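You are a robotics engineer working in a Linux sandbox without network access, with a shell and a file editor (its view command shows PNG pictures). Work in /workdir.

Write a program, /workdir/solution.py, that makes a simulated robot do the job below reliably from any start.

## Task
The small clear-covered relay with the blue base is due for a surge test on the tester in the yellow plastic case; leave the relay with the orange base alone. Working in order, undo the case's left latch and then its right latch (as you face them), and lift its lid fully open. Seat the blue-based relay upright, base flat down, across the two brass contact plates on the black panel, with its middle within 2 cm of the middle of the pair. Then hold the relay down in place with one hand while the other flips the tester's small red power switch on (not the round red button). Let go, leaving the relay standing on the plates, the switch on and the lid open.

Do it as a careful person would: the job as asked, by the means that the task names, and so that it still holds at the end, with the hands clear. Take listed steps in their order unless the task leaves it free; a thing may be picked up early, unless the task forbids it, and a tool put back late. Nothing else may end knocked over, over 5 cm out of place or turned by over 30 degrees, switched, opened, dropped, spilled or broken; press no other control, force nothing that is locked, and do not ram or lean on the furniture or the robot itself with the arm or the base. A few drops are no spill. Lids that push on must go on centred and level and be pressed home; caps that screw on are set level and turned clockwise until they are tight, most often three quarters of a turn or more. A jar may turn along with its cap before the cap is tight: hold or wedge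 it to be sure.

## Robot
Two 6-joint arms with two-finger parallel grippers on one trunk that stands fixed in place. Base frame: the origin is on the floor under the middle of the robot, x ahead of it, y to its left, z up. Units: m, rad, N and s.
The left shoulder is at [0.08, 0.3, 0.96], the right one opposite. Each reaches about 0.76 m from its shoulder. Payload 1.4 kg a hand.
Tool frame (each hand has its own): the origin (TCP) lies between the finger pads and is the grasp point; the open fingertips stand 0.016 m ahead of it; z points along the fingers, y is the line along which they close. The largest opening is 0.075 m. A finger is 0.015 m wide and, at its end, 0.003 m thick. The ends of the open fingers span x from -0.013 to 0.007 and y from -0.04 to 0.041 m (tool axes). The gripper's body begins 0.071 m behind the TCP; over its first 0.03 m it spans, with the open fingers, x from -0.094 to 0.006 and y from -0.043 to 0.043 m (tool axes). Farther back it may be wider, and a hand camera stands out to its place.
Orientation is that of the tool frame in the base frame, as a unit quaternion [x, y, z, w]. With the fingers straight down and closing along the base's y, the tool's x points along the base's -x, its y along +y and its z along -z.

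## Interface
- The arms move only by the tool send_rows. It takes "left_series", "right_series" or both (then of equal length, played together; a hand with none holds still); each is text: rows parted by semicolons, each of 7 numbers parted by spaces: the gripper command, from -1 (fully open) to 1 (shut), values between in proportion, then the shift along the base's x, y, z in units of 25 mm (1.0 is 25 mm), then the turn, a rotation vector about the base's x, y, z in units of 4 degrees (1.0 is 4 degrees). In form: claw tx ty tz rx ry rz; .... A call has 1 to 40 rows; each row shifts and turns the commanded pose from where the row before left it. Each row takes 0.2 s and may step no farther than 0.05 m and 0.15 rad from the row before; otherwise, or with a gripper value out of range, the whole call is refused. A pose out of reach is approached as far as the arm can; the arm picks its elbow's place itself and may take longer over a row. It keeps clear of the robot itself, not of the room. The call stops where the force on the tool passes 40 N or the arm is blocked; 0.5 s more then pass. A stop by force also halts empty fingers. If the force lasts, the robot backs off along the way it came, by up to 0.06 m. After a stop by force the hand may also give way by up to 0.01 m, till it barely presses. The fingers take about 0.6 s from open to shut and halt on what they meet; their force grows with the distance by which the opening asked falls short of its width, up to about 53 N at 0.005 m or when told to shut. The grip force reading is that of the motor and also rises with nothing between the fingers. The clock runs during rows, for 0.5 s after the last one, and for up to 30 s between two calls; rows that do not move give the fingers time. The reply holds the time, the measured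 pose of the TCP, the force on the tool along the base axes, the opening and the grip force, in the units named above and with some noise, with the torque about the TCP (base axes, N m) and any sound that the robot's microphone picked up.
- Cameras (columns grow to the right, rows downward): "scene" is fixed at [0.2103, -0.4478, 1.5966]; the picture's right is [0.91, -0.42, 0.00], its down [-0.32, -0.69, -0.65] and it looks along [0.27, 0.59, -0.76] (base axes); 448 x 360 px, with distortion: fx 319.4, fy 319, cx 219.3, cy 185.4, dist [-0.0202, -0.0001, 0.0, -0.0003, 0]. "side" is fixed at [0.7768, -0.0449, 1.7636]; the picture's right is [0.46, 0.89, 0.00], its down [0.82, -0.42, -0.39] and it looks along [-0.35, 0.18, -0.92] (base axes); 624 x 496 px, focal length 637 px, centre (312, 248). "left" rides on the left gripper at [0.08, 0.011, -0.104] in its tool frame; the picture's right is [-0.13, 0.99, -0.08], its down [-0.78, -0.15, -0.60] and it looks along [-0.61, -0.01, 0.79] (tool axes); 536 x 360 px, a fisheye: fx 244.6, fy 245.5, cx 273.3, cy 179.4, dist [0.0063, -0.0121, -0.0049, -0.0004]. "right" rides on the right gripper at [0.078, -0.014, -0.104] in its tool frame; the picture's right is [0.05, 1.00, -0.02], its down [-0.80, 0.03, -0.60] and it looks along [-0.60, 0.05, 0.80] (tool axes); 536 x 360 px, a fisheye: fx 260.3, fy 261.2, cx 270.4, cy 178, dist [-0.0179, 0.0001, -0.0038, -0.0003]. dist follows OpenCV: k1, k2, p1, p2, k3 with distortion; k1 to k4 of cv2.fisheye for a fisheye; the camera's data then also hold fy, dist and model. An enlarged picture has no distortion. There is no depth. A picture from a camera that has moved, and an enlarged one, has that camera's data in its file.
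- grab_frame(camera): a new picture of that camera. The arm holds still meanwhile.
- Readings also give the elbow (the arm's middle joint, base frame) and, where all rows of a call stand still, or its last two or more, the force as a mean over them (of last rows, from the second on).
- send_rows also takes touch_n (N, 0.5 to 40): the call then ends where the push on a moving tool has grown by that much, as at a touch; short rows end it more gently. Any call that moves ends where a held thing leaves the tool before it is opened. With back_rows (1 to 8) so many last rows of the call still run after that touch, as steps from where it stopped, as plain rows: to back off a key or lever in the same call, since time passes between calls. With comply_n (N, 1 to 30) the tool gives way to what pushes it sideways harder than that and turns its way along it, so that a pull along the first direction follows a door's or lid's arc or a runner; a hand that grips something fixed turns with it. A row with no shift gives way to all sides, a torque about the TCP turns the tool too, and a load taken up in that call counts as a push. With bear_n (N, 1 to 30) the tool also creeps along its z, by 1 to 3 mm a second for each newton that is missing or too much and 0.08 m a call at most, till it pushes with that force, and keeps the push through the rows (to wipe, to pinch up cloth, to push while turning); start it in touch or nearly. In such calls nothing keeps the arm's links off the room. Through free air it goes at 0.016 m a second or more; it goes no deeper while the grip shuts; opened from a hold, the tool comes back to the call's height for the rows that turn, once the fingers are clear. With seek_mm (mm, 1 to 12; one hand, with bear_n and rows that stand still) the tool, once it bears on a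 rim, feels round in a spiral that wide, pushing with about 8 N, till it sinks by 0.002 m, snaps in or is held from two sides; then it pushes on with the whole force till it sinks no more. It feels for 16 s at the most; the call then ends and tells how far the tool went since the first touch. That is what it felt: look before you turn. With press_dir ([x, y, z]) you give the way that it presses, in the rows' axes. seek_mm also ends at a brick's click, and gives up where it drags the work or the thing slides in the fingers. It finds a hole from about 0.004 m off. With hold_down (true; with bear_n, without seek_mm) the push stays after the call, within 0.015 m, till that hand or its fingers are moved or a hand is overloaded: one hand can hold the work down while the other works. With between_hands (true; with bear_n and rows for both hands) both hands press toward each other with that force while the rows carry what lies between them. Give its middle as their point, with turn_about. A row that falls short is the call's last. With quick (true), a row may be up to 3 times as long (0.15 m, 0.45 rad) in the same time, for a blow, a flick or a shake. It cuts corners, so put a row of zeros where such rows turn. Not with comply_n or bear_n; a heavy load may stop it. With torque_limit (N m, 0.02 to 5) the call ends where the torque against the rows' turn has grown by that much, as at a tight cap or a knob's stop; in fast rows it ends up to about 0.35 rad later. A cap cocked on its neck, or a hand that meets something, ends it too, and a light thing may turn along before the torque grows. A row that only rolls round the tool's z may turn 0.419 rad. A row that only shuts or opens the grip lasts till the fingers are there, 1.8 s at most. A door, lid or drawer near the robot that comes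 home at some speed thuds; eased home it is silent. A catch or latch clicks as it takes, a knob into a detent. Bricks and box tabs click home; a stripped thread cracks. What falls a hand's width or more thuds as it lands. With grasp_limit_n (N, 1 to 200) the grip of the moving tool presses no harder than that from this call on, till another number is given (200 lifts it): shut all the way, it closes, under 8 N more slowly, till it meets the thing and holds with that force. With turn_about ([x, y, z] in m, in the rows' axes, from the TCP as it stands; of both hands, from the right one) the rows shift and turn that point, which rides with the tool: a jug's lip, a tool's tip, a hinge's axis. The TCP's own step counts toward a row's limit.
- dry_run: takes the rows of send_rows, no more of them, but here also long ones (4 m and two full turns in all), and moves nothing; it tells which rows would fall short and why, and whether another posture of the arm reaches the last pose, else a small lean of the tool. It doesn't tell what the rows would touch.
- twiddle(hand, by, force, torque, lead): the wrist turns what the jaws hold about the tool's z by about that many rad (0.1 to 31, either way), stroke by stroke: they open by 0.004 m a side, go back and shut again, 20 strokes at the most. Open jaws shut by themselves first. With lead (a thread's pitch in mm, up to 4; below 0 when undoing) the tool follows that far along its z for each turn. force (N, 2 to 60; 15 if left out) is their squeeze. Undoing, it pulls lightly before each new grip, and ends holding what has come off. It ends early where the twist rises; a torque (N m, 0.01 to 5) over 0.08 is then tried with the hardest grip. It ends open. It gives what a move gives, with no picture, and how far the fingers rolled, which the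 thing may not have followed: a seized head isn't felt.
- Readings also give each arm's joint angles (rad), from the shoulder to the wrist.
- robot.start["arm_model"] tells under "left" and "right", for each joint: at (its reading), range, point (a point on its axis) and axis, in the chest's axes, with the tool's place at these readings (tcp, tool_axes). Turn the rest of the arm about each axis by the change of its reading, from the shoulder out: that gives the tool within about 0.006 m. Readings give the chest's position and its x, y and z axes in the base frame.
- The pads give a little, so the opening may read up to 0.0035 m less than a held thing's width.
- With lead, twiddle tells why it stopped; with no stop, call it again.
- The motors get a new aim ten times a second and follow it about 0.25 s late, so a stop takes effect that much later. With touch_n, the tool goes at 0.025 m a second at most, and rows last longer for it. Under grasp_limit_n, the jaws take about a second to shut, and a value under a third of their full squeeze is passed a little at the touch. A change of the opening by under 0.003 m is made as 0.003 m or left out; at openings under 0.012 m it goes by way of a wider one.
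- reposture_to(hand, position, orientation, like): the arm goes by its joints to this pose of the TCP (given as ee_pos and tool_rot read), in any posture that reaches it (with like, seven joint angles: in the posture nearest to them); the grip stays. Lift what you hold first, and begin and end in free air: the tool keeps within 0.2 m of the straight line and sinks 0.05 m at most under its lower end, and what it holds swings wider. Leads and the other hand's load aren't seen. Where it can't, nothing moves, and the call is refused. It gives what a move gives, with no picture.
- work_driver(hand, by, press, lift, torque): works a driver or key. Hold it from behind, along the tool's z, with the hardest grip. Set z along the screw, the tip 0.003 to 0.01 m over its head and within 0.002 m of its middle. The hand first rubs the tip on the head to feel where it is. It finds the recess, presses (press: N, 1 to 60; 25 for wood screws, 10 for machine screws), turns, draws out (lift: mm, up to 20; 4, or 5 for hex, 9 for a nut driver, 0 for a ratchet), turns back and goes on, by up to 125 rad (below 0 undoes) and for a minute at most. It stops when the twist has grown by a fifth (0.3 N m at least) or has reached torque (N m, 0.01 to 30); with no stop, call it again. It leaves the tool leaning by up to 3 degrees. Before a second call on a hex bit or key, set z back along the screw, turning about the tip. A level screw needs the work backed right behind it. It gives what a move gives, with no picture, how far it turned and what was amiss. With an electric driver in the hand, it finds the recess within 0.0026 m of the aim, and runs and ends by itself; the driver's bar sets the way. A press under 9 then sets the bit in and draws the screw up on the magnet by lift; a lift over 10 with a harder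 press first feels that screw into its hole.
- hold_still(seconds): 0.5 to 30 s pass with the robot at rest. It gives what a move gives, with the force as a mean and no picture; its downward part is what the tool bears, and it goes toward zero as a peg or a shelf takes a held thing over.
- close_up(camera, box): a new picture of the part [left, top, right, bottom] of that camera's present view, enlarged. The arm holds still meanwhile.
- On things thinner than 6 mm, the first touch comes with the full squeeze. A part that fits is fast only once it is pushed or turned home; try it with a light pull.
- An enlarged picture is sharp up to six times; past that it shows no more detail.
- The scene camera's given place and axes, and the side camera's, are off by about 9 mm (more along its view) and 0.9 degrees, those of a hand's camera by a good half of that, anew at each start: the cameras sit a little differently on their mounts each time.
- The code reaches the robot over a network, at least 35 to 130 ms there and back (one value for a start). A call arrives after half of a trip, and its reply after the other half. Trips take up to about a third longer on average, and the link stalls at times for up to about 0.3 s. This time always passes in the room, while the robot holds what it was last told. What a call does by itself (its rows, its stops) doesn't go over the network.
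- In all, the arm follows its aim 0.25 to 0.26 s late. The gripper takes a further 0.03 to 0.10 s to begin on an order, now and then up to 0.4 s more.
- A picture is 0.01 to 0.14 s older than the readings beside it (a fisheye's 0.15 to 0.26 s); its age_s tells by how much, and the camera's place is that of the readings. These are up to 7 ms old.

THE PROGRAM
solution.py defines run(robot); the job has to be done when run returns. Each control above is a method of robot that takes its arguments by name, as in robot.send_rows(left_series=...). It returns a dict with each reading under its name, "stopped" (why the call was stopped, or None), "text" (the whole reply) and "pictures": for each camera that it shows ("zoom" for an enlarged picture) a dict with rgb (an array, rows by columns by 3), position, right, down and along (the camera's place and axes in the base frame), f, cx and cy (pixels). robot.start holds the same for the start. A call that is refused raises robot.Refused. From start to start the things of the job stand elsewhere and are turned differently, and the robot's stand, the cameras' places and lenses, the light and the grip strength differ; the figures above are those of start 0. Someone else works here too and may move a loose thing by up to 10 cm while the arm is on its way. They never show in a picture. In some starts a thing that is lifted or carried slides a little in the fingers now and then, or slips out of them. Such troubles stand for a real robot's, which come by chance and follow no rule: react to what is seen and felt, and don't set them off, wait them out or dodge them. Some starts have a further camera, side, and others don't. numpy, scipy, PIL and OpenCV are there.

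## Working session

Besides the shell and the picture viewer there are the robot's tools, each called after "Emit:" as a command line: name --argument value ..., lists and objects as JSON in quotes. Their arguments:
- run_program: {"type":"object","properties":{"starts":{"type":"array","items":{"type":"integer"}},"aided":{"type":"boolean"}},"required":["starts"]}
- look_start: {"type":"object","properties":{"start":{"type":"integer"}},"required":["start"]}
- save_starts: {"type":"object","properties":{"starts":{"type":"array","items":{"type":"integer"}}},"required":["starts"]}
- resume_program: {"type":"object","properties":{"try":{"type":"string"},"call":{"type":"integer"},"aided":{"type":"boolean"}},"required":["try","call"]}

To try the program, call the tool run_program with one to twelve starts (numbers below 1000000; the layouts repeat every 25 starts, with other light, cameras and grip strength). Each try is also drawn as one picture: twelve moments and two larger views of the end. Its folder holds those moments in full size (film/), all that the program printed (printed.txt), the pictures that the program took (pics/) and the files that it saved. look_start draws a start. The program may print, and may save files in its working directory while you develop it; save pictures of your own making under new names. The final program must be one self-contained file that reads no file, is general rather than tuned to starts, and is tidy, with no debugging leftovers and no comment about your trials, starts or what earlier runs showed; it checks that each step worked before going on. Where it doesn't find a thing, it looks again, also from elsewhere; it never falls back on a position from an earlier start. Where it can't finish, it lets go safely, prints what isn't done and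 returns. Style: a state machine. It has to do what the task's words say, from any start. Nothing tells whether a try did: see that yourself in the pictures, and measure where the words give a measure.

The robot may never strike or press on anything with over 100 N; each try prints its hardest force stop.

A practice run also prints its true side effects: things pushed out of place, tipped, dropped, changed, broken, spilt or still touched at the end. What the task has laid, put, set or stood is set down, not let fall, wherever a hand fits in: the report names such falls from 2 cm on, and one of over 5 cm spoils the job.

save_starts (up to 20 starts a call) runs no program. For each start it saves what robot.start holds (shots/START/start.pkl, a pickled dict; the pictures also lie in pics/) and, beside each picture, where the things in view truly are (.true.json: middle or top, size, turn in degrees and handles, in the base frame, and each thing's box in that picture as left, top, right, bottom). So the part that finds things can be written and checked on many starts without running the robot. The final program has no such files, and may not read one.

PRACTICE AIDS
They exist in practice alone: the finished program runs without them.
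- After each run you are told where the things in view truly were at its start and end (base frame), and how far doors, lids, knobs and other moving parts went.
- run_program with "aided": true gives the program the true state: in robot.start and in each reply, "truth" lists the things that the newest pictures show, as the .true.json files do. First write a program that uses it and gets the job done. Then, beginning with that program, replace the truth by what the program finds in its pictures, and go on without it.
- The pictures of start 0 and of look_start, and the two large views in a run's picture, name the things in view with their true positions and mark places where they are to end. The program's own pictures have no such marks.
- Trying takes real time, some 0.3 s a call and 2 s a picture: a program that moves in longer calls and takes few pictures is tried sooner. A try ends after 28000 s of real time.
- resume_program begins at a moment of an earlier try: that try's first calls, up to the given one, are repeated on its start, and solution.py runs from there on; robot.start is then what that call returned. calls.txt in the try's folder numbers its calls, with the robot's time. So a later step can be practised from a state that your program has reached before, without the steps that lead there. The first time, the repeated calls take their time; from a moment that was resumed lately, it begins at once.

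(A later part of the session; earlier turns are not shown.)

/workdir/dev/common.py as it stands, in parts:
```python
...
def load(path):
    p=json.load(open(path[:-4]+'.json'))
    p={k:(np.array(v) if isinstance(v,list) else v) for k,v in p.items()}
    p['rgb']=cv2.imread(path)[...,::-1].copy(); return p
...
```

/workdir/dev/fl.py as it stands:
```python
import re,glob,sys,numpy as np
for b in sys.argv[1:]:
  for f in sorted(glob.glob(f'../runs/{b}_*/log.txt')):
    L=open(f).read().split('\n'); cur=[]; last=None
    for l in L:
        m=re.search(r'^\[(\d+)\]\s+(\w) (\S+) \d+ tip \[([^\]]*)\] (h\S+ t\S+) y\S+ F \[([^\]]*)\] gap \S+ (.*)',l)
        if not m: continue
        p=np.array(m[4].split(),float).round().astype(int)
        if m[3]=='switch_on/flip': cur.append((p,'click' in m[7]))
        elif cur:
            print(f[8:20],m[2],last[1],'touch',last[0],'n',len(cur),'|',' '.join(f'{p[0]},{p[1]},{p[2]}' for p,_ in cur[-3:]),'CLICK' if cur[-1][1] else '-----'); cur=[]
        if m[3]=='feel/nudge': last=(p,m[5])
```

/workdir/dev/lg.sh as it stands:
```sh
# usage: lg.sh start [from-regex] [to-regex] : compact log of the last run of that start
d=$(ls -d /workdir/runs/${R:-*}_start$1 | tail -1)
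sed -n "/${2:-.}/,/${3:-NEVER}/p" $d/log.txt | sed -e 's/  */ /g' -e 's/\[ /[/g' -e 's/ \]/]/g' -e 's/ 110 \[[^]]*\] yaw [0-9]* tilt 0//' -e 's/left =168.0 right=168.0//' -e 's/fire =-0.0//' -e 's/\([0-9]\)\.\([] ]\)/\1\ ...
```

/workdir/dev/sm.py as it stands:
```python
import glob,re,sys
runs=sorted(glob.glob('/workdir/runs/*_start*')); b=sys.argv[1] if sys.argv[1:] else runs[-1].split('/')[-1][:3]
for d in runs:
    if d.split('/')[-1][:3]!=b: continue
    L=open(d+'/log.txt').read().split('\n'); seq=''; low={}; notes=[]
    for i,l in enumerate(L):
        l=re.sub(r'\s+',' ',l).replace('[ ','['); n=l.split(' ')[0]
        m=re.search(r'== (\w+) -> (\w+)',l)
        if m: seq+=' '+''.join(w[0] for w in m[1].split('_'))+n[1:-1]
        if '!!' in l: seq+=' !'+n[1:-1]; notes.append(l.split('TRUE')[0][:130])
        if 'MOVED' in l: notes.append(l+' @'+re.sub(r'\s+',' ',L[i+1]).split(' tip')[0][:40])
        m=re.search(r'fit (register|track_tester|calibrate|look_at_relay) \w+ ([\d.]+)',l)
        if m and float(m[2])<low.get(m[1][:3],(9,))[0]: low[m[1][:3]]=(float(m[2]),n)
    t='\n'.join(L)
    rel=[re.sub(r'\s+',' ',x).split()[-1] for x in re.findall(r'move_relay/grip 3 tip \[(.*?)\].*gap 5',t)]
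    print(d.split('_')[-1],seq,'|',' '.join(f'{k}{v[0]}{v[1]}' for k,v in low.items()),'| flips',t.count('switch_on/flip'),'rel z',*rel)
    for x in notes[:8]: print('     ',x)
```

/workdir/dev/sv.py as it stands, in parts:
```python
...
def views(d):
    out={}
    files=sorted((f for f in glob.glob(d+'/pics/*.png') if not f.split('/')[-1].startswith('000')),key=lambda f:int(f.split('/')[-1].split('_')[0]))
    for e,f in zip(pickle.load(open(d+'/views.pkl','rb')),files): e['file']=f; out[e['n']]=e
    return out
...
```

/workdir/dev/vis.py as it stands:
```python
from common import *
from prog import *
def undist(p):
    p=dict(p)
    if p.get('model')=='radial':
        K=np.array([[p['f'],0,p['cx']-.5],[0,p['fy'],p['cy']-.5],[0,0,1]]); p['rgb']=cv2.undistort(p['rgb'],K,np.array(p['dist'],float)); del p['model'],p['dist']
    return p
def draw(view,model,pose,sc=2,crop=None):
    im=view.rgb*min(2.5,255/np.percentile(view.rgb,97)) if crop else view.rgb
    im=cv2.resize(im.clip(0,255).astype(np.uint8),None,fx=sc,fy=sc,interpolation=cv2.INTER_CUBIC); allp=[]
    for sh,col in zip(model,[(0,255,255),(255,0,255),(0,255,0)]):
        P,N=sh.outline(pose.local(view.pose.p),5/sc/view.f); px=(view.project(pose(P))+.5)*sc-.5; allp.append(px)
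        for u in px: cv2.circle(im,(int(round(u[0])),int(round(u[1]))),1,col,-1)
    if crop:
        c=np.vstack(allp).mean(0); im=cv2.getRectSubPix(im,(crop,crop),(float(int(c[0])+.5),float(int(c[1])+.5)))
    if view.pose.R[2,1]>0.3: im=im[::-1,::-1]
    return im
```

```bash
cd /workdir/dev && python3 fl.py 036; python3 sm.py 036
```

```text
036_start153 l h-21 t71 touch [-93 -52 103] n 10 | -105,-40,110 -107,-38,112 -143,-14,124 CLICK
036_start153 l h-20 t68 touch [-96 -50  90] n 10 | -103,-40,95 -104,-35,98 -116,-5,151 CLICK
036_start159 l h0 t49 touch [-100  -49   98] n 3 | -101,-48,98 -101,-46,97 -102,-33,105 CLICK
036_start161 l h-21 t70 touch [-99 -50  98] n 6 | -105,-48,96 -106,-47,96 -106,-32,117 CLICK
036_start170 l h-21 t69 touch [-100  -50   94] n 4 | -103,-49,94 -103,-47,98 -113,-30,120 CLICK
036_start171 l h-21 t69 touch [-98 -53  97] n 8 | -105,-48,95 -105,-44,99 -130,-6,141 CLICK
036_start182 l h-20 t75 touch [-99 -47 103] n 4 | -100,-42,105 -100,-40,106 -114,-29,115 CLICK
start153  S16 LL30 RL45 OL62 SR90 SO92 BN110 SO174 PB193 PB195 C200 | cal0.51[9] reg0.65[114] tra0.61[17] loo0.73[69] | flips 20 rel z 111.9
      [140] MOVED relay [74.8 7.8 112. ] tilt 0 @[140] l switch_on/flip 1
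      [185] MOVED relay [77.3 4.5 112. ] tilt 0 @[185] r put_back/slide_tester 10
start154  S17 LL31 RL47 OL64 SR91 SO93 BN111 SO146 PB163 PB165 C170 | cal0.43[9] reg0.68[115] tra0.75[165] loo0.75[70] | flips 0 rel z 121.9
      [72] MOVED relay [133.8 -338.8 29. ] tilt 0 @[72] r move_relay/grip 3
      [102] MOVED relay [75.2 7.5 113. ] tilt 0 @[102] r bring_near/slide_tester 8
      [107] MOVED relay [72.6 12.5 113. ] tilt 0 @[107] r bring_near/slide_tester 11
start156  S16 LL30 RL45 OL61 SR84 SO86 BN107 SO109 BN124 SO159 !160 PB187 PB189 C194 | cal0.54[13] reg0.56[64] tra0.82[109] loo0.75[84] | flips 0 rel z 120.2
      [70] MOVED relay [50.2 -337.1 29. ] tilt 0 @[70] l move_relay/grip 3
      [160] !! SETBACK the right arm has no free way 
start159  S17 LL32 RL47 OL65 SR88 SR90 BN103 SR136 SO170 PB184 PB186 C191 | cal0.55[9] reg0.6[68] tra0.89[90] loo0.73[144] | flips 3 rel z 126.1 115.9
      [85] MOVED relay [78.5 10.5 113. ] tilt 0 @[85] r move_relay/grip 3
start161  S16 !27 LL45 RL63 OL81 !88 SR117 SO119 BN136 SO172 PB192 PB194 C199 | cal0.52[9] reg0.69[95] tra0.88[17] loo0.63[88] | flips 6 rel z 121.9
      [27] !! SETBACK the right arm was stopped: stopped in row 1 (right hand): the force on the tool passed its limit at 40 N (the read
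      [86] MOVED relay [166.2 -160.2 28. ] tilt 0 @[86] r move_relay/reach 4
      [88] !! SETBACK the relay has moved 
      [131] MOVED relay [73.2 5.4 112. ] tilt 0 @[131] r bring_near/slide_tester 12
start170  S16 LL32 RL47 OL64 !77 SR109 SR136 SO138 BN154 SO189 PB205 PB207 C212 | cal0.53[9] reg0.2[84] tra0.52[156] loo0.57[92] | flips 4 rel z 115.8
      [66] MOVED relay [35.7 -244. 29. ] tilt 0 @[66] r travel/travel 14
      [67] MOVED relay [31.5 -241.4 29. ] tilt 0 @[67] fit register right 0.72 moved [-2.7
      [77] !! SETBACK the right arm was stopped: stopped in row 6 (right hand): the held thing left the tool; the commanded pose is now 
      [107] MOVED relay [84.5 -237. 18. ] tilt 91 @[107] r move_relay/nudge 6
      [151] MOVED relay [72. 9.7 113. ] tilt 0 @[151] r bring_near/slide_tester 10
start171  S16 LL30 RL45 OL62 SR91 SO93 BN115 SO154 PB178 PB180 C185 | cal0.56[9] reg0.63[65] tra0.87[17] loo0.56[66] | flips 8 rel z 112.7
      [105] MOVED relay [74.4 2.9 113. ] tilt 0 @[105] r bring_near/slide_tester 12
      [109] MOVED relay [73.3 7.4 113. ] tilt 0 @[109] r bring_near/slide_tester 11
      [112] MOVED relay [73. 12. 113.] tilt 0 @[112] r bring_near/slide_tester 9
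      [172] MOVED relay [68.9 10.2 113. ] tilt 0 @[172] r put_back/slide_tester 13
start182  S17 LL31 RL45 OL62 SR87 SO89 BN108 SO143 PB163 PB165 C170 | cal0.42[9] reg0.61[65] tra0.83[47] loo0.77[87] | flips 4 rel z 115.
      [157] MOVED relay [69.9 2. 112. ] tilt 0 @[157] r put_back/slide_tester 12
```

```bash
cd /workdir/src && cat d_scene.py; cat ../dev/wrap.py | head -120
```

```text
# ------------------------------------------------------------------------------------------------------- scene

TESTER_SUPPORT, RELAY_SUPPORT, FINGER_SUPPORT = 0.5, 0.38, 0.25
# How far each joint has to stay, and likes to stay, from its low and its high end. A straight elbow is hard to steer.
LEAST_SLACK = np.array([0.05, 0.05, 0.5, 0.05, 0.05, 0.03] + [0.05, 0.05, 0.2, 0.05, 0.05, 0.03])
EASY_SLACK = np.array([0.2, 0.2, 0.95, 0.3, 0.3, 0.15] + [0.2, 0.2, 0.6, 0.3, 0.3, 0.15])
FORECOURT = mm(80, -250, 20)


def relay_box(pose):
    return Box(pose, -RELAY_HALF / MM, RELAY_HALF / MM)


class Scene:
    """The arms and cameras, what they have seen of the things on the table, and safe ways among those things.

    The tester's pose is the reference: every camera is lined up with it before its picture is used.
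    """

    def __init__(self, robot):
        self.rig = Rig(robot)
        self.left, self.right = self.arms = [Arm(self.rig, side) for side in ("left", "right")]
        self.cameras = [Camera(self.rig, name) for name in ("side", "scene") if name in robot.start["pictures"]]
        self.lookouts = []
        self.tester, self.relay, self.orange = None, None, None
        self.lid = 0.0
        self.random, self.variety = np.random.default_rng(0), 0.0

    def other(self, arm):
        return self.right if arm is self.left else self.left

    def nearer_arm(self, point):
        return min(self.arms, key=lambda arm: arm.distance(point))

    def nearest(self, point):
        """How far a point is from the nearer shoulder."""
        return self.nearer_arm(point).distance(point)

    def back(self):
        """The heading from the tester's front to its back."""
        return bearing(self.tester.R[:, 1])

    def obstacles(self, arm, ignored=()):
        """What an arm has to keep off, by name. The table to the right of the job's things counts as taken."""
        other, tester = self.other(arm), self.tester
        centres, radii = other.spheres(other.posture(), other.opening)
        things = {"arm": Balls(centres, radii + 0.055),
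                  "trunk": Box(Pose(self.rig.readings["chest position"]), (-130, -500, -200), (130, 500, -70)),
                  "shoulder": Box(Pose(arm.foot), (-70, -70, -70), (70, 70, 60))}
        if tester:
            relays = {name: pose for name, pose in (("relay", self.relay), ("orange", self.orange)) if pose}
            right_end = max([tester.local(pose.p)[0] / MM + 60 for pose in relays.values()] + [205])
            things.update({name: relay_box(pose) for name, pose in relays.items()},
                          table=Box(tester, (-2000, -2000, -200), (2000, 2000, 0)),
                          body=Hollow(Box(tester, (-155, -122, 0), (155, 115, 100)),
                                      Box(tester, (-135, -95, 83), (135, 95, 500))),
                          handle=Box(tester, (-58, -155, 50), (58, -110, 70)),
                          hasps=Box(tester, (-113, -135, 15), (113, -110, 70)),
                          lid=Box(tester @ lid_swing(self.lid), (-155, -117, 100), (155, 115, 147)),
                          switch=Box(tester, (-108, -46, 84), (-92, -24, 107)),
                          button=Box(tester, (-52, -57, 84), (-28, -33, 95)),
                          beside=Box(tester, (220, -150, 0), (800, 400, 280)),
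                          beyond=Box(tester, (right_end, -360, 0), (800, -150, 280)))
        return {name: thing for name, thing in things.items() if name not in ignored}

    def strain(self, arm, p, R, opening, touched=(), ignored=()):
        """What it costs an arm to take each of many poses: more near its limits or a thing, and infinite beyond."""
        q, things = arm.joints(p, R), self.obstacles(arm, ignored)
        slack = np.hstack([q - JOINT_LOW, JOINT_HIGH - q])
        able = (slack > LEAST_SLACK / (1 + self.variety)).all(-1)
        cost = np.where(able, 3 * np.maximum(EASY_SLACK - slack, 0).sum(-1), np.inf)
        if able.any():
            touched = [things.pop(name) for name in touched if name in things]
            room = arm.clearance(q[able], things.values(), opening, touched)
            cost[able] += np.where(room.min(-1) > 0.003, 40 * np.maximum(0.025 - room, 0).sum(-1), np.inf)
        return cost + self.variety * self.random.random(len(cost))

    def travel(self, arm, goal, opening=None, **options):
        things = list(self.obstacles(arm).values())
        if self.tester:
            things.append(Box(self.tester, (-2000, -2000, -200), (2000, 2000, 2 * RELAY_HALF[2] / MM)))
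        arm.travel(goal, things, opening, **options)

    def park(self, arm):
        """Draw an arm back over its shoulder, out of the way of the other arm and of the cameras."""
        heading = bearing(self.tester.p - arm.foot) if self.tester else arm.posture()[0]
        heading = np.clip(heading, *((-0.5, 1.5) if arm is self.left else (-1.5, 0.5)))
        home = Pose(arm.foot + turn(Z, heading) @ [0.25, 0, 0.13], tool_axes(heading, 25 * DEG))
        if not self.tester and arm.pose().p[2] < arm.foot[2]:
            arm.nudge(0.1 * Z - 0.02 * turn(Z, heading) @ X, step=0.025)
        if norm(home.p - arm.pose().p) > 0.06:
            self.travel(arm, home)

    def turn_camera_on(self, arm, point, distance, opening=FULL_OPENING):
        """Bring a hand's camera to where it looks past the fingertips at a point, from about that distance."""
        swerve, tilt, farther = grid(range(-45, 46, 15), range(-10, 61, 10), range(15))
        R = tool_axes(bearing(point - arm.foot) + swerve, tilt)
        extra = 0.025 * farther / DEG
        p = point + R @ unit(arm.mount.p) * (distance - norm(arm.mount.p) + extra)[:, None]
        cost = self.strain(arm, p, R, opening) + abs(swerve) + abs(tilt - 10 * DEG) + 5 * extra
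        if np.isinf(cost.min()):
            raise Setback(f"the {arm.side} hand has no place to look from")
        self.travel(arm, Pose(p[cost.argmin()], R[cost.argmin()]), opening)

    def masked(self, view):
        return view.hide(self.left.parts() + self.right.parts())

    def calibrate(self, arm):
        """Find how the camera sits on a hand from its fingertips, seen against the yellow tester."""
        middle = self.tester(mm(0, 0, 120))
        self.turn_camera_on(arm, middle, 0.3, np.interp(arm.distance(middle), (0.7, 1.0), (FULL_OPENING, 0.04)))
        view = arm.view()
        view.pose = arm.mount
        pose, support = fit(view, [Shape(not_yellow, fingers(arm.gap())[:2])], Pose(), 0.008, 0.005, search=0.1, starts=3)
        if support < FINGER_SUPPORT:
            raise Setback(f"the {arm.side} fingertips don't show against the tester")
        arm.mount = pose.inverse() @ arm.mount

    def register(self, arm, needed=True):
        """Find where a hand really is from its picture of the tester; if not needed, only from a clear one. Gives it."""
        view, hand = self.masked(arm.view()), arm.pose().p
        for shift, tilt, starts in ((0.02, 0.05, 6), (0.03, 0.1, 20)):
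            pose, support = fit(view, tester_model(self.lid), self.tester, shift, tilt, hand, search=0.1, starts=starts)
            motion = self.tester @ pose.inverse()
            if support > TESTER_SUPPORT + 0.15 * (not needed) and norm(motion(hand) - hand) < 0.06:
                arm.correct(motion)
                view.pose = motion @ view.pose
                return view
        if needed:
            arm.forget_correction()
            raise Setback(f"the {arm.side} hand doesn't see the tester where it was")
        return view

    def find_tester(self):
        """Find the shut tester with the fixed cameras or, failing that, by looking round with the hands."""
        findings = [(camera, *find_tester(self.masked(camera.view()))) for camera in self.cameras]
        findings = [(camera, pose) for camera, pose, support in findings if support > TESTER_SUPPORT]
        self.tester = findings[0][1] if findings else self.look_round()
        self.lookouts = [camera for camera, _ in findings]
        for camera, pose in findings:
            camera.whole.pose = self.tester @ pose.inverse() @ camera.whole.pose

    def look_round(self):
        for heading in (0, 0.6, -0.6, 1.2, -1.2):
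            arm = self.left if heading >= 0 else self.right
            self.travel(arm, Pose(arm.foot + turn(Z, heading) @ [0.33, 0, 0.17], tool_axes(heading, 20 * DEG)))
            pose, support = find_tester(self.masked(arm.view()))
            if support > 0.6 * TESTER_SUPPORT:
                return pose
        raise Setback("the tester isn't in sight")

    def track_tester(self):
        """Look whether the tester still stands where it stood, and follow it if it doesn't."""
        for eye in self.lookouts + self.arms:
            if eye in self.arms:
                self.turn_camera_on(eye, self.tester(mm(0, 0, 100)), 0.42)
            view = self.masked(eye.view())
            for spread, starts in ((0.01, 1), (0.07, 25)):
                pose, support = fit(view, tester_model(self.lid), self.tester, spread * (X + Y), 3 * spread * Z,
                                    search=0.05, starts=starts)
                if support > TESTER_SUPPORT + 0.1 * (starts == 1):
                    if norm(pose(HANDLE) - self.tester(HANDLE)) + norm(pose(HINGE) - self.tester(HINGE)) > 0.008:
                        self.move_tester(pose)
                    return
        raise Setback("the tester isn't in sight")

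    def on_panel(self, pose):
        return pose is not None and self.tester.local(pose.p)[2] > PANEL_HEIGHT

    def move_tester(self, pose):
        if self.on_panel(self.relay):
            self.relay = pose @ self.tester.inverse() @ self.relay
        self.tester = pose

    def measure_lid(self, arm):
        """See how far the lid stands open, with a hand's camera and, once that hand is parked, with the fixed ones."""
        self.turn_camera_on(arm, self.tester(mm(0, 50, 190)), 0.42, 0)
        views = [self.masked(arm.view())]
        self.park(arm)
        views += [self.masked(camera.view()) for camera in self.lookouts]
        models = [Shape(yellow, BODY)], [Shape(yellow, BODY, WELL)] + tester_model(LID_OPEN)[1:]
        doubts = [(0.02, 0.05, views[0].pose.p)] + [(0.02 * (X + Y), 0.05 * Z)] * len(self.lookouts)
        bodies = [best_of(fit(view, model, self.tester, *doubt, search=0.08, starts=4) for model in models)[0]
                  for view, doubt in zip(views, doubts)]
        angle = lid_angle(list(zip(views, bodies)))
        self.lid = LID_OPEN if angle > LID_OPEN - 4.5 * DEG else angle

    def spot(self, view, colour, expected=None):
        """The relay with a base of that colour, on the table or on the panel, if a view shows it."""
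        tester, findings = self.tester, []
        for shift, tilt, starts in ((0.008, 0.15 * Z, 4), (0.018, (0.03, 0.03, 0.15), 12)) if expected else ():
            findings.append(fit(view, relay_model(colour, True), expected, shift, tilt, search=0.08, starts=starts))
            if findings[-1][1] > 1.4 * RELAY_SUPPORT:
                return findings[-1][0]
        body, lid = [tester(BODY[0]), tester(np.vstack(HANDLE_KNOTS))], [(tester @ lid_swing(self.lid))(LID[0])]
        if colour is blue and tester.local(view.pose.p)[1] < HANDLE[1]:
            body = lid = []
        view, shell = view.hide(lid), Box(tester, (-150, -110, 0), (150, 110, 100))

        def in_sight_on_table(p):
            return norm(p - mm(50, -120, 0)) < 0.38 and shell.distance(np.linspace(tester(p), view.pose.p, 100)).min() > 0

        floors = [(view.hide(body), 0, in_sight_on_table)]
        if self.lid and colour is blue:
            floors.append((view, PANEL_HEIGHT, lambda p: all(abs(p[:2]) < (0.14, 0.1))))
        for ways in np.split(resting_axes(), [3])[:1 + (colour is blue)]:
            findings += [find_relay(seen, colour, tester, floor, inside, ways) for seen, floor, inside in floors]
            pose, support = best_of(findings)
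            if support > 1.3 * RELAY_SUPPORT:
                break
        return pose if support > RELAY_SUPPORT else None

    def search(self, colour, thorough):
        """Look for a relay with the fixed cameras and the nearer hand; if thorough, with both hands and farther round."""
        places = [FORECOURT] + [mm(0, 0, 100)] * bool(self.lid)
        looks = [(camera, place) for camera in self.lookouts for place in places]
        places += [mm(x, y, 20) for x, y in ((-100, -250), (200, -200), (80, -350), (-220, -80))] * thorough
        hands = sorted(self.arms, key=lambda arm: arm.distance(self.tester(FORECOURT)))[:1 + thorough]
        looks += [(arm, place) for arm in hands for place in places]
        if self.variety:
            looks.sort(key=lambda look: look[0] is not hands[0])
        for eye, place in looks:
            if eye in self.arms:
                self.park(self.other(eye))
                self.turn_camera_on(eye, self.tester(place), 0.3)
                view = self.register(eye, needed=False)
            else:
                view = self.masked(eye.view(self.tester(place), 0.24))
            found = self.spot(view, colour)
            if found:
                return found
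        return None


# ---- development wrapper (not part of the final program)
import pickle, time, traceback, sys
_LOG = open('log.txt', 'w'); _T = {}; _J = []; _V = []; _P = []
np.set_printoptions(suppress=True, linewidth=200, precision=1)
def _log(*a): print(f'[{_J[0].scene.rig.robot._n if _J else 0}]', *a, file=_LOG, flush=True)
def _true_case():
    try:
        a, b = (np.array(_T[f'surge counter tester {k} latch']['pivot']) for k in ('left', 'right')); hp = np.array(_T['surge counter tester lid']['pivot'])
        y = hp - (a + b) / 2; y[2] = 0; x = unit(unit(b - a) + np.cross(unit(y), Z)); y = np.cross(Z, x)
        return Pose(hp - 0.113 * y - 0.1 * Z, np.c_[x, y, Z])
    except KeyError: return None
def _truth():
    C = _true_case(); s = ''
    if C:
        s = f'TRUE case {C.p*1000} {bearing(C.R[:,0])/DEG:.1f}'
        for k, t in _T.items():
            if 'volt' in k: s += f" {k[:3]} {C.local(np.array(t['centre']))*1000} yaw {(t['yaw']-bearing(C.R[:,0])/DEG)%90:.0f} tilt {t['tilt']}"
            elif 'now' in t and 'black' not in k: s += f" {k.replace('surge counter tester ','')[:5]}={t['now']}"
    return s
def _loc(pose, tip=False):
    T = _J[0].scene.tester or Pose(); P = T.inverse() @ pose; z = P.R[:, 2]
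    return f"{(P(TIP) if tip else P.p)*1000} h{bearing(z)/DEG-90:.0f} t{np.arccos(np.clip(-z[2],-1,1))/DEG:.0f} y{bearing(P.R[:,0])/DEG:.0f}"
def _wrap(owner, name, after):
    old = getattr(owner, name) if owner else globals()[name]
    def new(*a, **k):
        r = old(*a, **k); after(r, *a, **k); return r
    setattr(owner, name, new) if owner else globals().__setitem__(name, new)
def _call(r, rig, control, **kw):
    for t in r.get('truth', []) or []: _T[t['name']] = t
    C = _true_case()
    if C and '24 volt relay' in _T:
        now = np.r_[C.p, C.local(np.array(_T['24 volt relay']['centre']))]
        if _P and (norm((now - _P[0])[3:]) > 0.004 and not any(len(a.load) for a in _J[0].scene.arms) and norm(np.array(_T['24 volt relay']['centre']) - _P[1]) > 0.002): _log('   MOVED relay', now[3:] * 1000, 'tilt', _T['24 volt relay']['tilt']); _P.clear()
        if not _P or any(len(a.load) for a in _J[0].scene.arms): _P[:] = [now, np.array(_T['24 volt relay']['centre'])]
    if control == 'send_rows':
        side = 'left' if 'left_series' in kw else 'right'; arm = getattr(_J[0].scene, side)
        who = [f.name for f in traceback.extract_stack() if f.name not in ('new', '_call', 'send', 'line', 'run', '_dropping')][-2:]
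        T = _J[0].scene.tester or Pose()
        _log('  ', side[0], '/'.join(who), kw[side + '_series'].count(';') + 1, 'tip', _loc(arm.pose(), True), 'F', np.array(r[side + '_force']) @ T.R, f'gap {arm.gap()*1000:.1f}', r.get('heard') or '', r['stopped'] or '')
_wrap(Rig, 'call', _call)
_Q = []
def _rows(r, rig, control, **kw):
    if control == 'send_rows':
        side = 'left' if 'left_series' in kw else 'right'; arm = getattr(_J[0].scene, side)
        _Q.append(dict(n=rig.robot._n, side=side, rows=kw[side + '_series'], who=[f.name for f in traceback.extract_stack()][-8:], aim=(arm.aim.p, arm.aim.R), foot=arm.foot, load=len(arm.load),
                       **{k: r[side + '_' + k] for k in ('ee_pos', 'tool_rot', 'force', 'wrist_torque', 'joint angles')}, stopped=r['stopped'], t=r['t']))
_wrap(Rig, 'call', _rows)
def _view(v, cam, *a): v.n, v.name = cam.rig.robot._n, cam.name; _V.append(v); v.fits = []; v.masks = [[]]; v.truth = dict(_T); v.tester = _J[0].scene.tester; v.lid = _J[0].scene.lid
_wrap(Camera, 'view', _view)
_wrap(Scene, 'masked', lambda r, s, v: v.masks.append(r.hidden))
def _fit(r, view, model, guess, *a, **k):
    who = [f.name for f in traceback.extract_stack(limit=8) if f.name not in ('new', '_fit', '<genexpr>', '<listcomp>', 'best_of')][-1]
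    if who not in ('find_relay', 'find_tester', 'support', 'measure_lid'):
        _log('   fit', who, view.name, f'{r[1]:.2f}', 'moved', (r[0].p - guess.p) * 1000, rotation_vector(r[0].R @ guess.R.T) / DEG)
        view.fits.append((who, (view.pose.p, view.pose.R), (r[0].p, r[0].R), r[1]))
_wrap(None, 'fit', _fit)
_wrap(None, 'find_tester', lambda r, v: _log('   find_tester', v.name, f'{r[1]:.2f}', r[0] and (r[0].p * 1000, round(bearing(r[0].R[:, 0]) / DEG, 1))))
def _fr(r, v, c, T, floor, *a):
    if r[0]: _log('   find_relay', v.name, c.__name__, f'{r[1]:.2f}', _loc(r[0])); v.fits.append((c.__name__, (v.pose.p, v.pose.R), (r[0].p, r[0].R), r[1]))
_wrap(None, 'find_relay', _fr)
_wrap(None, 'lid_angle', lambda r, *a: _log('   lid', round(r / DEG), _truth()))
_wrap(None, 'hasp_hangs_open', lambda r, *a: _log('   hasp', int(r), _truth()))
_wrap(Job, 'look_at_relay', lambda r, j, arm, **k: _log('   relay', _loc(j.scene.relay), _truth()))
_wrap(Arm, 'correct', lambda r, arm, m: _log('   corr', arm.side[0], (arm.pose().p - m.local(arm.pose().p)) * 1000, 'offset', arm.offset * 1000, 'skew', rotation_vector(arm.skew) / DEG))
for _s in State:
    if _s is not State.DONE: _wrap(Job, _s.name.lower(), lambda r, j, s=_s: _log('==', s.name, '->', r.name, f'cpu {time.process_time():.0f} t {j.scene.rig.readings["t"]:.0f}', _truth()))
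_STOP = ''
def _stop(r, j, *a): assert not (_STOP and State[_STOP] in j.done), 'enough'
_wrap(Job, 'clear_hands', _stop)
_let_go = Job.let_go
def _lg(j): _log('!! SETBACK', sys.exc_info()[1], _truth()); _J.append(1); assert len(_J) <= _MAXSET + 1, 'enough'; _let_go(j)
Job.let_go = _lg
_MAXSET = 99
def run(robot):
    job = Job(robot); _J.append(job)
    try: job.run()
    except AssertionError: print('aborted')
    finally:
        print('calls', robot._n, 'cpu', round(time.process_time()))
        pickle.dump(_Q, open('rows.pkl', 'wb'))
        pickle.dump([dict(n=v.n, name=v.name, pose=(v.pose.p, v.pose.R), fits=v.fits, truth=v.truth, lid=v.lid, tester=v.tester and (v.tester.p, v.tester.R), hidden=[c.normals for c in v.masks[-1]]) for v in _V], open('views.pkl', 'wb'))
```

```bash
cd /workdir/dev && R=036 sh lg.sh 153 "poise_at|== BRING" "== SWITCH_ON" | cut -c1-220 | tail -90
```

```text
(no output)
```

```bash
cd /workdir/dev && cat lg.sh; grep -n "" ../runs/036_start153/log.txt | awk -F'[][]' '$2>=110 && $2<=175' | cut -d: -f2- | grep -v "fit \|corr" | cut -c1-200
```

```text
# usage: lg.sh start [from-regex] [to-regex] : compact log of the last run of that start
d=$(ls -d /workdir/runs/${R:-*}_start$1 | tail -1)
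sed -n "/${2:-.}/,/${3:-NEVER}/p" $d/log.txt | sed -e 's/  */ /g' -e 's/\[ /[/g' -e 's/ \]/]/g' -e 's/ 110 \[[^]]*\] yaw [0-9]* tilt 0//' -e 's/left =168.0 right=168.0//' -e 's/fire =-0.0//' -e 's/\([0-9]\)\.\([] ]\)/\1\2/g'| cut -c1-220
[110]    r slide_tester/nudge 6 tip [ -30.4 -286.4  103.5] h-0 t30 y-1 F [ 0.4  3.  -3.4] gap 33.9  
[110] == BRING_NEAR -> SWITCH_ON cpu 69 t 246 TRUE case [ 534.5 -340.1  758. ] -112.3 left =168.0 right=168.0 lid=105.0 24  [ 75.1   6.5 112. ] yaw 20 tilt 0 110 [258.9 -72.6  28. ] yaw 22 tilt 0 powe
[111]    r travel/travel 14 tip [  46.9 -204.   312.3] h13 t24 y-75 F [ 0.1 -0.7 -3.9] gap 33.9  
[113]    l travel/travel 14 tip [-145.9 -124.2  147.8] h-25 t50 y-115 F [-2.8 -2.2  0.1] gap 7.8  
[116]    r travel/travel 8 tip [ 77.6 -30.6 165.9] h4 t20 y-84 F [-0.2 -5.1 -1. ] gap 0.0  
[118]    relay [ 75.1   6.3 113. ] h-90 t180 y110 TRUE case [ 534.5 -340.1  758. ] -112.3 left =168.0 right=168.0 lid=105.0 24  [ 75.1   6.5 112. ] yaw 20 tilt 0 110 [258.9 -72.6  28. ] yaw 22 tilt 0 
[119]    r hold_down/reach 3 tip [ 73.7   1.7 167.3] h7 t20 y-84 F [ 1.1 -6.7 -1.7] gap 0.0  
[120]    r reach/settle 1 tip [ 74.8   7.1 168.8] h5 t20 y-84 F [ 1.2 -7.1 -1.8] gap 0.0  
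[121]    r feel/nudge 1 tip [ 74.3   7.9 163.6] h5 t20 y-84 F [-0.8  0.7  1.5] gap 0.0  
[122]    r feel/nudge 1 tip [ 74.6   7.2 155.2] h5 t20 y-84 F [-1.2  5.1  2.2] gap 0.0  
[123]    r feel/nudge 1 tip [ 74.5   6.6 150.6] h5 t20 y-84 F [-0.6  1.2  1.9] gap 0.0  
[124]    r feel/nudge 1 tip [ 74.6   6.  147. ] h6 t20 y-84 F [-0.4  0.8  1.3] gap 0.0  
[125]    r feel/nudge 1 tip [ 74.4   7.  145.8] h5 t20 y-84 F [ 0.3 -1.   2. ] gap 0.0  
[126]    r feel/nudge 1 tip [ 74.6   7.1 144.4] h6 t21 y-84 F [-1.   4.2  4.7] gap 0.0  
[127]    r feel/nudge 1 tip [ 74.    7.1 144.1] h6 t21 y-84 F [-1.3  3.6  6.3] gap 0.0  
[128]    r switch_on/hold_down 6 tip [ 73.7   6.5 142.7] h6 t21 y-84 F [-0.7  1.9 11.1] gap 0.0  
[129]    l flip/reach 8 tip [-102.   -61.5  104.7] h-20 t70 y-110 F [-0.1 -1.9  0.9] gap 7.8  
[130]    l reach/settle 1 tip [-100.4  -60.2  102.9] h-20 t70 y-110 F [-2.2 -3.1  2.4] gap 7.8  
[131]    l feel/nudge 1 tip [-100.6  -54.7  105.1] h-20 t71 y-109 F [ -7.  -10.8   1.9] gap 7.8  
[132]    l feel/nudge 1 tip [-98.2 -51.9 105.4] h-20 t71 y-109 F [-4.2 -7.3  1.2] gap 7.8  
[133]    l feel/nudge 1 tip [-94.8 -51.7 103.5] h-21 t71 y-110 F [-4.4 -9.4  2.1] gap 7.8  
[134]    l feel/nudge 1 tip [-92.6 -51.7 102.7] h-21 t71 y-110 F [ -4.1 -11.2   2.5] gap 7.8  
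[135]    l switch_on/flip 1 tip [-92.8 -50.3 104.7] h-22 t71 y-110 F [-1.9 -8.3  2.6] gap 7.8  
[136]    l switch_on/flip 1 tip [-92.7 -49.8 105. ] h-22 t71 y-110 F [-0.6 -7.5  2.3] gap 7.8  
[137]    l switch_on/flip 1 tip [-93.4 -49.2 105.1] h-22 t72 y-109 F [ 3.9 -3.5  1.1] gap 7.5  
[138]    l switch_on/flip 1 tip [-94.  -48.8 105.1] h-23 t73 y-108 F [ 3.5 -0.9  1.8] gap 7.5  
[139]    l switch_on/flip 1 tip [-94.5 -48.1 105.5] h-23 t73 y-108 F [ 5.   1.2 -0.1] gap 7.5  
[140]    MOVED relay [ 74.8   7.8 112. ] tilt 0
[140]    l switch_on/flip 1 tip [-95.8 -47.  105.4] h-24 t74 y-108 F [ 2.5 -7.9  1.2] gap 7.5  
[141]    l switch_on/flip 1 tip [-100.7  -43.2  108.3] h-23 t75 y-107 F [ 5.5 -0.7  0.6] gap 7.5  
[142]    l switch_on/flip 1 tip [-104.6  -40.4  109.8] h-23 t75 y-107 F [ 1.4 -7.3  1.3] gap 7.5  
[143]    l switch_on/flip 1 tip [-106.8  -37.6  111.6] h-22 t76 y-106 F [-0.1 -9.3  1.2] gap 7.5  
[144]    l switch_on/flip 1 tip [-143.1  -14.2  123.9] h-16 t80 y-103 F [-4.7 -6.4  1. ] gap 7.8 click 
[145]    l flip/relax 1 tip [-146.3  -11.8  127.3] h-15 t80 y-103 F [ 1.3  3.1 -0.1] gap 7.8  
[146]    l <module>/switch_on 11 tip [-146.6 -123.   132.5] h-24 t49 y-115 F [ 0.1  1.1 -1.9] gap 7.8  
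[149]    l flip/reach 8 tip [-100.1  -59.3  102.7] h-20 t70 y-110 F [1.9 3.9 0. ] gap 7.8  
[150]    l reach/settle 1 tip [-97.7 -58.7 104.9] h-20 t71 y-109 F [-0.4  2.   0.8] gap 7.8  
[151]    l reach/settle 1 tip [-95.2 -60.5  99.7] h-20 t70 y-110 F [0.7 0.9 1.8] gap 7.8  
[152]    l reach/settle 1 tip [-96.7 -61.6  97.2] h-20 t70 y-110 F [1.5 2.6 0.8] gap 7.8  
[153]    l feel/nudge 1 tip [-96.7 -58.5  94.6] h-20 t70 y-110 F [-3.5 -7.   1.4] gap 7.8  
[154]    l feel/nudge 1 tip [-96.6 -54.8  97. ] h-20 t70 y-110 F [ -4.9 -10.5   2.3] gap 7.8  
[155]    l feel/nudge 1 tip [-97.9 -52.9  98. ] h-20 t70 y-110 F [-3.8 -7.1  1.2] gap 7.8  
[156]    l feel/nudge 1 tip [-96.8 -51.7  93.1] h-20 t69 y-110 F [ -6.8 -13.1   1.4] gap 7.8  
[157]    l feel/nudge 1 tip [-96.1 -50.5  91.5] h-20 t69 y-111 F [-3.7 -9.3  1.5] gap 7.8  
[158]    l feel/nudge 1 tip [-96.4 -49.9  90.2] h-20 t68 y-111 F [-3.5 -9.1  1.3] gap 7.8  
[159]    l switch_on/flip 1 tip [-97.9 -49.5  90.3] h-21 t68 y-111 F [-0.5 -2.8 -2. ] gap 7.8  
[160]    l switch_on/flip 1 tip [-105.7  -45.3   90.8] h-20 t68 y-110 F [ -4.8 -10.9   0.2] gap 8.1  
[161]    l switch_on/flip 1 tip [-104.5  -45.3   92.3] h-20 t68 y-111 F [ -8.5 -17.9   0. ] gap 8.1  
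[162]    l switch_on/flip 1 tip [-101.7  -45.5   93.9] h-19 t67 y-112 F [ -5.  -13.2  -0.2] gap 8.1  
[163]    l switch_on/flip 1 tip [-101.9  -45.2   94.1] h-19 t67 y-111 F [ -3.9 -11.2   0.9] gap 8.1  
[164]    l switch_on/flip 1 tip [-102.4  -43.9   92.2] h-19 t66 y-111 F [ -8.3 -18.8   0.8] gap 8.1  
[165]    l switch_on/flip 1 tip [-102.5  -43.2   93. ] h-18 t66 y-111 F [-0.6 -4.7 -1.2] gap 8.1  
[166]    l switch_on/flip 1 tip [-103.4  -39.6   94.8] h-18 t67 y-111 F [-1.5 -8.3 -1. ] gap 8.1  
[167]    l switch_on/flip 1 tip [-104.   -35.2   98.1] h-17 t67 y-111 F [-0.9 -6.9 -2.3] gap 8.1  
[168]    l switch_on/flip 1 tip [-116.    -4.8  151.2] h-14 t77 y-106 F [-5.  -9.6  0.1] gap 7.8 click 
[169]    l flip/relax 1 tip [-115.9   -3.9  154. ] h-14 t78 y-106 F [ 1.3  2.  -1.3] gap 7.8  
[170]    l <module>/switch_on 11 tip [-144.4 -124.7  134.2] h-25 t50 y-115 F [ 3.2  7.6 -0.6] gap 7.8  
[173]    r switch_on/relax 4 tip [ 70.6  12.5 144.8] h6 t23 y-85 F [-0.7 -0.5  1.9] gap 0.0  
[174]    r <module>/switch_on 4 tip [ 77.  -22.8 163.2] h5 t20 y-85 F [-1.8  6.2  1.5] gap 0.0  
[174] == SWITCH_ON -> PUT_BACK cpu 84 t 319 TRUE case [ 547.8 -340.8  758. ] -116.4 left =168.0 right=168.0 lid=105.0 24  [ 77.   5. 112.] yaw 21 tilt 0 110 [268.7 -66.3  28. ] yaw 26 tilt 0 power=18.
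[175]    l travel/travel 14 tip [-409.8 -408.9  317.7] h-7 t25 y-97 F [1.  3.4 3.2] gap 7.8  
```

```bash
cd /workdir/dev && python3 - <<'E'
import pickle
V=pickle.load(open('../runs/036_start153/views.pkl','rb'))
for v in V:
    if 110<v['n']<176:
        t=v['truth'].get('surge counter tester power switch'); print(v['n'],v['name'],t and t['now'])
E
python3 sv.py 153 3 1 115 148 172
```

```text
112 side -18.0
114 left -18.0
115 left -18.0
117 right -18.0
118 right -18.0
147 left -18.0
148 left -18.0
171 left 17.9
172 left 18.0
```

View /workdir/dev/v/s.png

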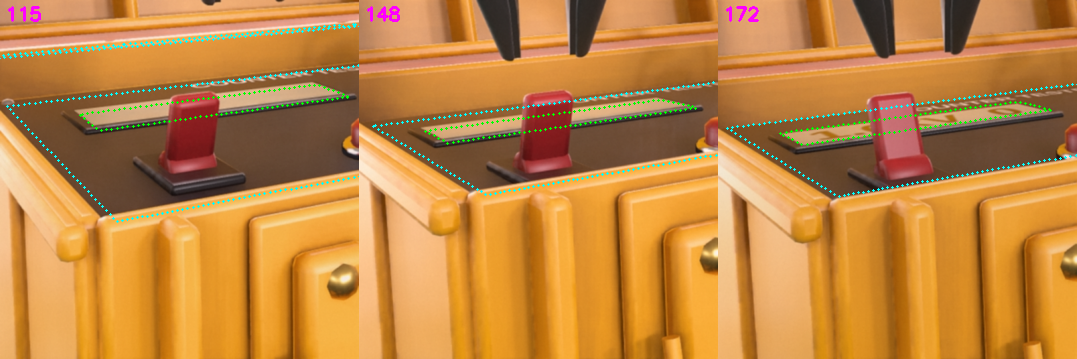

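```bash
cd /workdir/dev && R=036 sh lg.sh 161 "== SURVEY" "== LEFT_LATCH" | cut -c1-190; echo; R=036 sh lg.sh 156 "== SWITCH_ON -> PUT" "== PUT_BACK" | grep -v "slide_tester [0-9]" | cut -c1-190
```

```text
[16] == SURVEY -> LEFT_LATCH cpu 14 t 30 TRUE case [566.6 -395.8 760] -99.8 left =0.0 right=0.0 lid=-0.0 24 [151.2 -216.1 28] yaw 81 tilt 0
[17] fit track_tester side 0.88 moved [0.1 0 0] [0 0 0]
[18] r travel/travel 16 tip [-97.9 -148.8 170.2] h1 t26 y-1 F [1.1 -2.6 1.3] gap 0.0 
[19] fit register right 0.86 moved [0.2 2.1 1.6] [0.9 -1.8 -0.1]
[19] corr r [5.2 0.7 0.5] offset [-5.7 0.3 3.5] skew [-1.1 1.2 -1]
[19] hasp 0 TRUE case [566.6 -395.8 760] -99.8 left =0.0 right=0.0 lid=-0.0 24 [151.2 -216.1 28] yaw 81 tilt 0
[20] r undo_latch/reach 4 tip [-99.1 -125.3 131.2] h0 t25 y-0 F [-3.5 4.8 2.8] gap 0.0 
[21] r reach/settle 1 tip [-98.8 -124.9 130.1] h0 t26 y-0 F [-1.2 0.3 2.5] gap 0.0 
[22] r reach/settle 1 tip [-98.2 -126.2 126.6] h-1 t25 y-0 F [0.4 -1.4 1.9] gap 0.0 
[23] r reach/settle 1 tip [-98.3 -126.8 125.2] h-1 t25 y-0 F [0.9 -3.5 -0.3] gap 0.0 
[24] r reach/settle 1 tip [-99.7 -124.5 127.3] h1 t25 y0 F [-0.9 -0.2 -0.1] gap 0.0 
[25] r undo_latch/nudge 7 tip [-98.7 -110.6 123.2] h-1 t23 y0 F [1.5 -7.2 0] gap 0.0 
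[26] r left_latch/undo_latch 13 tip [-101.1 -112.2 111.3] h2 t23 y0 F [-1.1 1.6 8] gap 0.0 
[27] r undo_latch/grip 3 tip [-99.6 -116.4 114.9] h1 t23 y0 F [-0.3 -1.8 0.6] gap 10.4 stopped in row 1 (right hand): the force on the tool passed its limit at 40 N (the readings are from af
[27] !! SETBACK the right arm was stopped: stopped in row 1 (right hand): the force on the tool passed its limit at 40 N (the readings are from after the stop); the commanded pose is now the
[28] l let_go/relax 1 tip [-511 -375.1 310.4] h-18 t25 y-108 F [-0.5 -1.4 -1] gap 56.0 
[29] r let_go/relax 1 tip [-100.9 -116.5 115.3] h1 t23 y0 F [0.8 -0.8 0.9] gap 10.4 
[30] r let_go/nudge 5 tip [-99.1 -128.4 154.4] h1 t23 y0 F [0.9 1.3 -2.3] gap 10.6 
[31] r travel/travel 16 tip [-3.2 -250.1 304.7] h-1 t25 y-90 F [0.6 0.3 -1.4] gap 10.6 
[32] fit track_tester side 0.88 moved [0.6 -0.1 0] [0 0 -0.1]
[33] r travel/travel 16 tip [-100.2 -147.4 167.1] h2 t25 y-1 F [2.9 -2 1.5] gap 0.0 
[34] fit register right 0.87 moved [1.4 2.8 -4.3] [0.7 0.4 0.3]
[34] corr r [-2.2 0 1.8] offset [-7.9 0.3 5.3] skew [-0.6 1.8 -1.1]
[34] hasp 0 TRUE case [567.7 -396.6 760] -99.9 left =4.3 right=0.0 lid=-0.0 24 [151 -217 28] yaw 81 tilt 0
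[35] r undo_latch/reach 4 tip [-99.5 -127.5 126.6] h-0 t25 y-0 F [1.6 -3.9 0.2] gap 0.0 
[36] r reach/settle 1 tip [-99.4 -123.4 128.5] h0 t25 y-0 F [0.1 -1.4 -0.6] gap 0.0 
[37] r undo_latch/nudge 7 tip [-98.5 -111.8 123.4] h-1 t23 y-0 F [1.6 -8.1 1.1] gap 0.0 
[38] r left_latch/undo_latch 13 tip [-99.9 -113.3 113.2] h2 t24 y0 F [-1.4 2.3 8.5] gap 0.0 
[39] r undo_latch/grip 3 tip [-99.9 -117.1 115.2] h1 t23 y0 F [-1.1 -3.6 10.8] gap 9.0 
[40] r undo_latch/relax 3 tip [-99.4 -116.9 116.8] h1 t23 y0 F [0.2 -2 2.9] gap 9.8 
[41] r undo_latch/nudge 4 tip [-99.3 -129.3 110.5] h1 t22 y0 F [-0.7 3.7 0.3] gap 18.8 
[42] r left_latch/undo_latch 2 tip [-89.5 -139.5 107.9] h1 t26 y0 F [-1.9 3.2 -0.2] gap 0.0 
[43] r left_latch/undo_latch 16 tip [-86.5 -133.2 23.8] h-0 t38 y0 F [0.7 -8.1 6.4] gap 0.0 
[44] r left_latch/undo_latch 14 tip [-96.1 -160.5 156.9] h-1 t25 y0 F [1.2 -1.4 -3.7] gap 0.0 
[45] fit register right 0.85 moved [0.6 -3.6 1.9] [-0 -0.1 -0.7]
[45] corr r [-1.9 1.7 -1.6] offset [-9.8 1.9 3.7] skew [-0.7 1.5 -1.7]
[45] hasp 1 TRUE case [568.8 -396.8 760] -100.3 left =168.0 right=0.0 lid=-0.0 24 [152.4 -217.1 28] yaw 81 tilt 0
[45] == LEFT_LATCH -> RIGHT_LATCH cpu 21 t 84 TRUE case [568.8 -396.8 760] -100.3 left =168.0 right=0.0 lid=-0.0 24 [152.4 -217.1 28] yaw 81 tilt 0

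[159] == SWITCH_ON -> PUT_BACK cpu 88 t 321 TRUE case [391.2 429.4 758] -5.0 left =159.8 right=168.0 lid=105.0 24 [75.9 2.1 113] yaw 88 tilt 0 power=18.0 
[160] l travel/travel 8 tip [-83.4 -32.4 315] h-67 t24 y-158 F [0.7 0.3 -0.7] gap 0.0 
[160] !! SETBACK the right arm has no free way TRUE case [391.2 429.4 758] -5.0 left =159.8 right=168.0 lid=105.0 24 [75.9 2.1 113] yaw 88 tilt 0 power=18.0 
[161] l let_go/relax 1 tip [-83.1 -31 310.5] h-67 t24 y-158 F [2.6 1 3.7] gap 0.0 
[162] r let_go/relax 1 tip [-132.7 -125.8 134.5] h-19 t50 y-107 F [-1.6 -8.3 -1.5] gap 8.1 
[163] r let_go/nudge 4 tip [-139.5 -146.9 166.5] h-19 t50 y-107 F [2.4 11.5 0.9] gap 8.1 
[164] r travel/travel 15 tip [-70 -595.9 323.9] h-58 t26 y-148 F [2.3 2.7 3.9] gap 8.1 
[165] fit track_tester side 0.85 moved [4.3 6.8 0] [0 0 -2.4]
[166] l travel/travel 11 tip [-0.8 -186.4 101.2] h0 t45 y180 F [-4.5 4.6 0.4] gap 33.9 
[167] fit register left 0.81 moved [-14.2 -2.2 -3] [-0 0 1.8]
[167] corr l [8.1 2.4 2.9] offset [2.9 -2.5 -3.3] skew [-1.3 -0.1 1.8]
[168] l slide_tester/reach 4 tip [1.9 -157.8 68.6] h-0 t44 y-180 F [-4.7 0.4 1.8] gap 33.9 
[169] l reach/settle 1 tip [0.6 -157.2 68.2] h-0 t44 y-180 F [3.3 -2.4 -0.2] gap 33.9 
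[170] l reach/settle 1 tip [0.5 -154.7 68.8] h-0 t45 y180 F [-1.8 0 -0.3] gap 33.9 
[171] l reach/settle 1 tip [-0.5 -154.3 69.8] h0 t45 y-180 F [3.8 -2.9 -1.2] gap 33.9 
[172] l slide_tester/nudge 3 tip [0.2 -139.5 56.3] h-0 t45 y-180 F [1.2 -0.4 1] gap 33.9 
[173] l slide_tester/grip 3 tip [-0.9 -139 55.4] h-0 t45 y180 F [-2.2 1 0.8] gap 15.7 
[185] l slide_tester/relax 3 tip [51 41.6 56.2] h-1 t45 y-179 F [0.3 -1.9 2] gap 15.7 
[186] l slide_tester/grip 3 tip [51.6 41.7 56.3] h-1 t45 y-179 F [0.4 -0.5 1.4] gap 33.9 
[187] l slide_tester/nudge 6 tip [47 -5.6 95.6] h0 t45 y-179 F [5 0.5 -3] gap 33.9 
[187] == PUT_BACK -> PUT_BACK cpu 95 t 385 TRUE case [448.6 602.1 758] -2.3 left =159.9 right=168.0 lid=105.0 24 [73.5 0.8 113] yaw 88 tilt 0 power=18.0 
```

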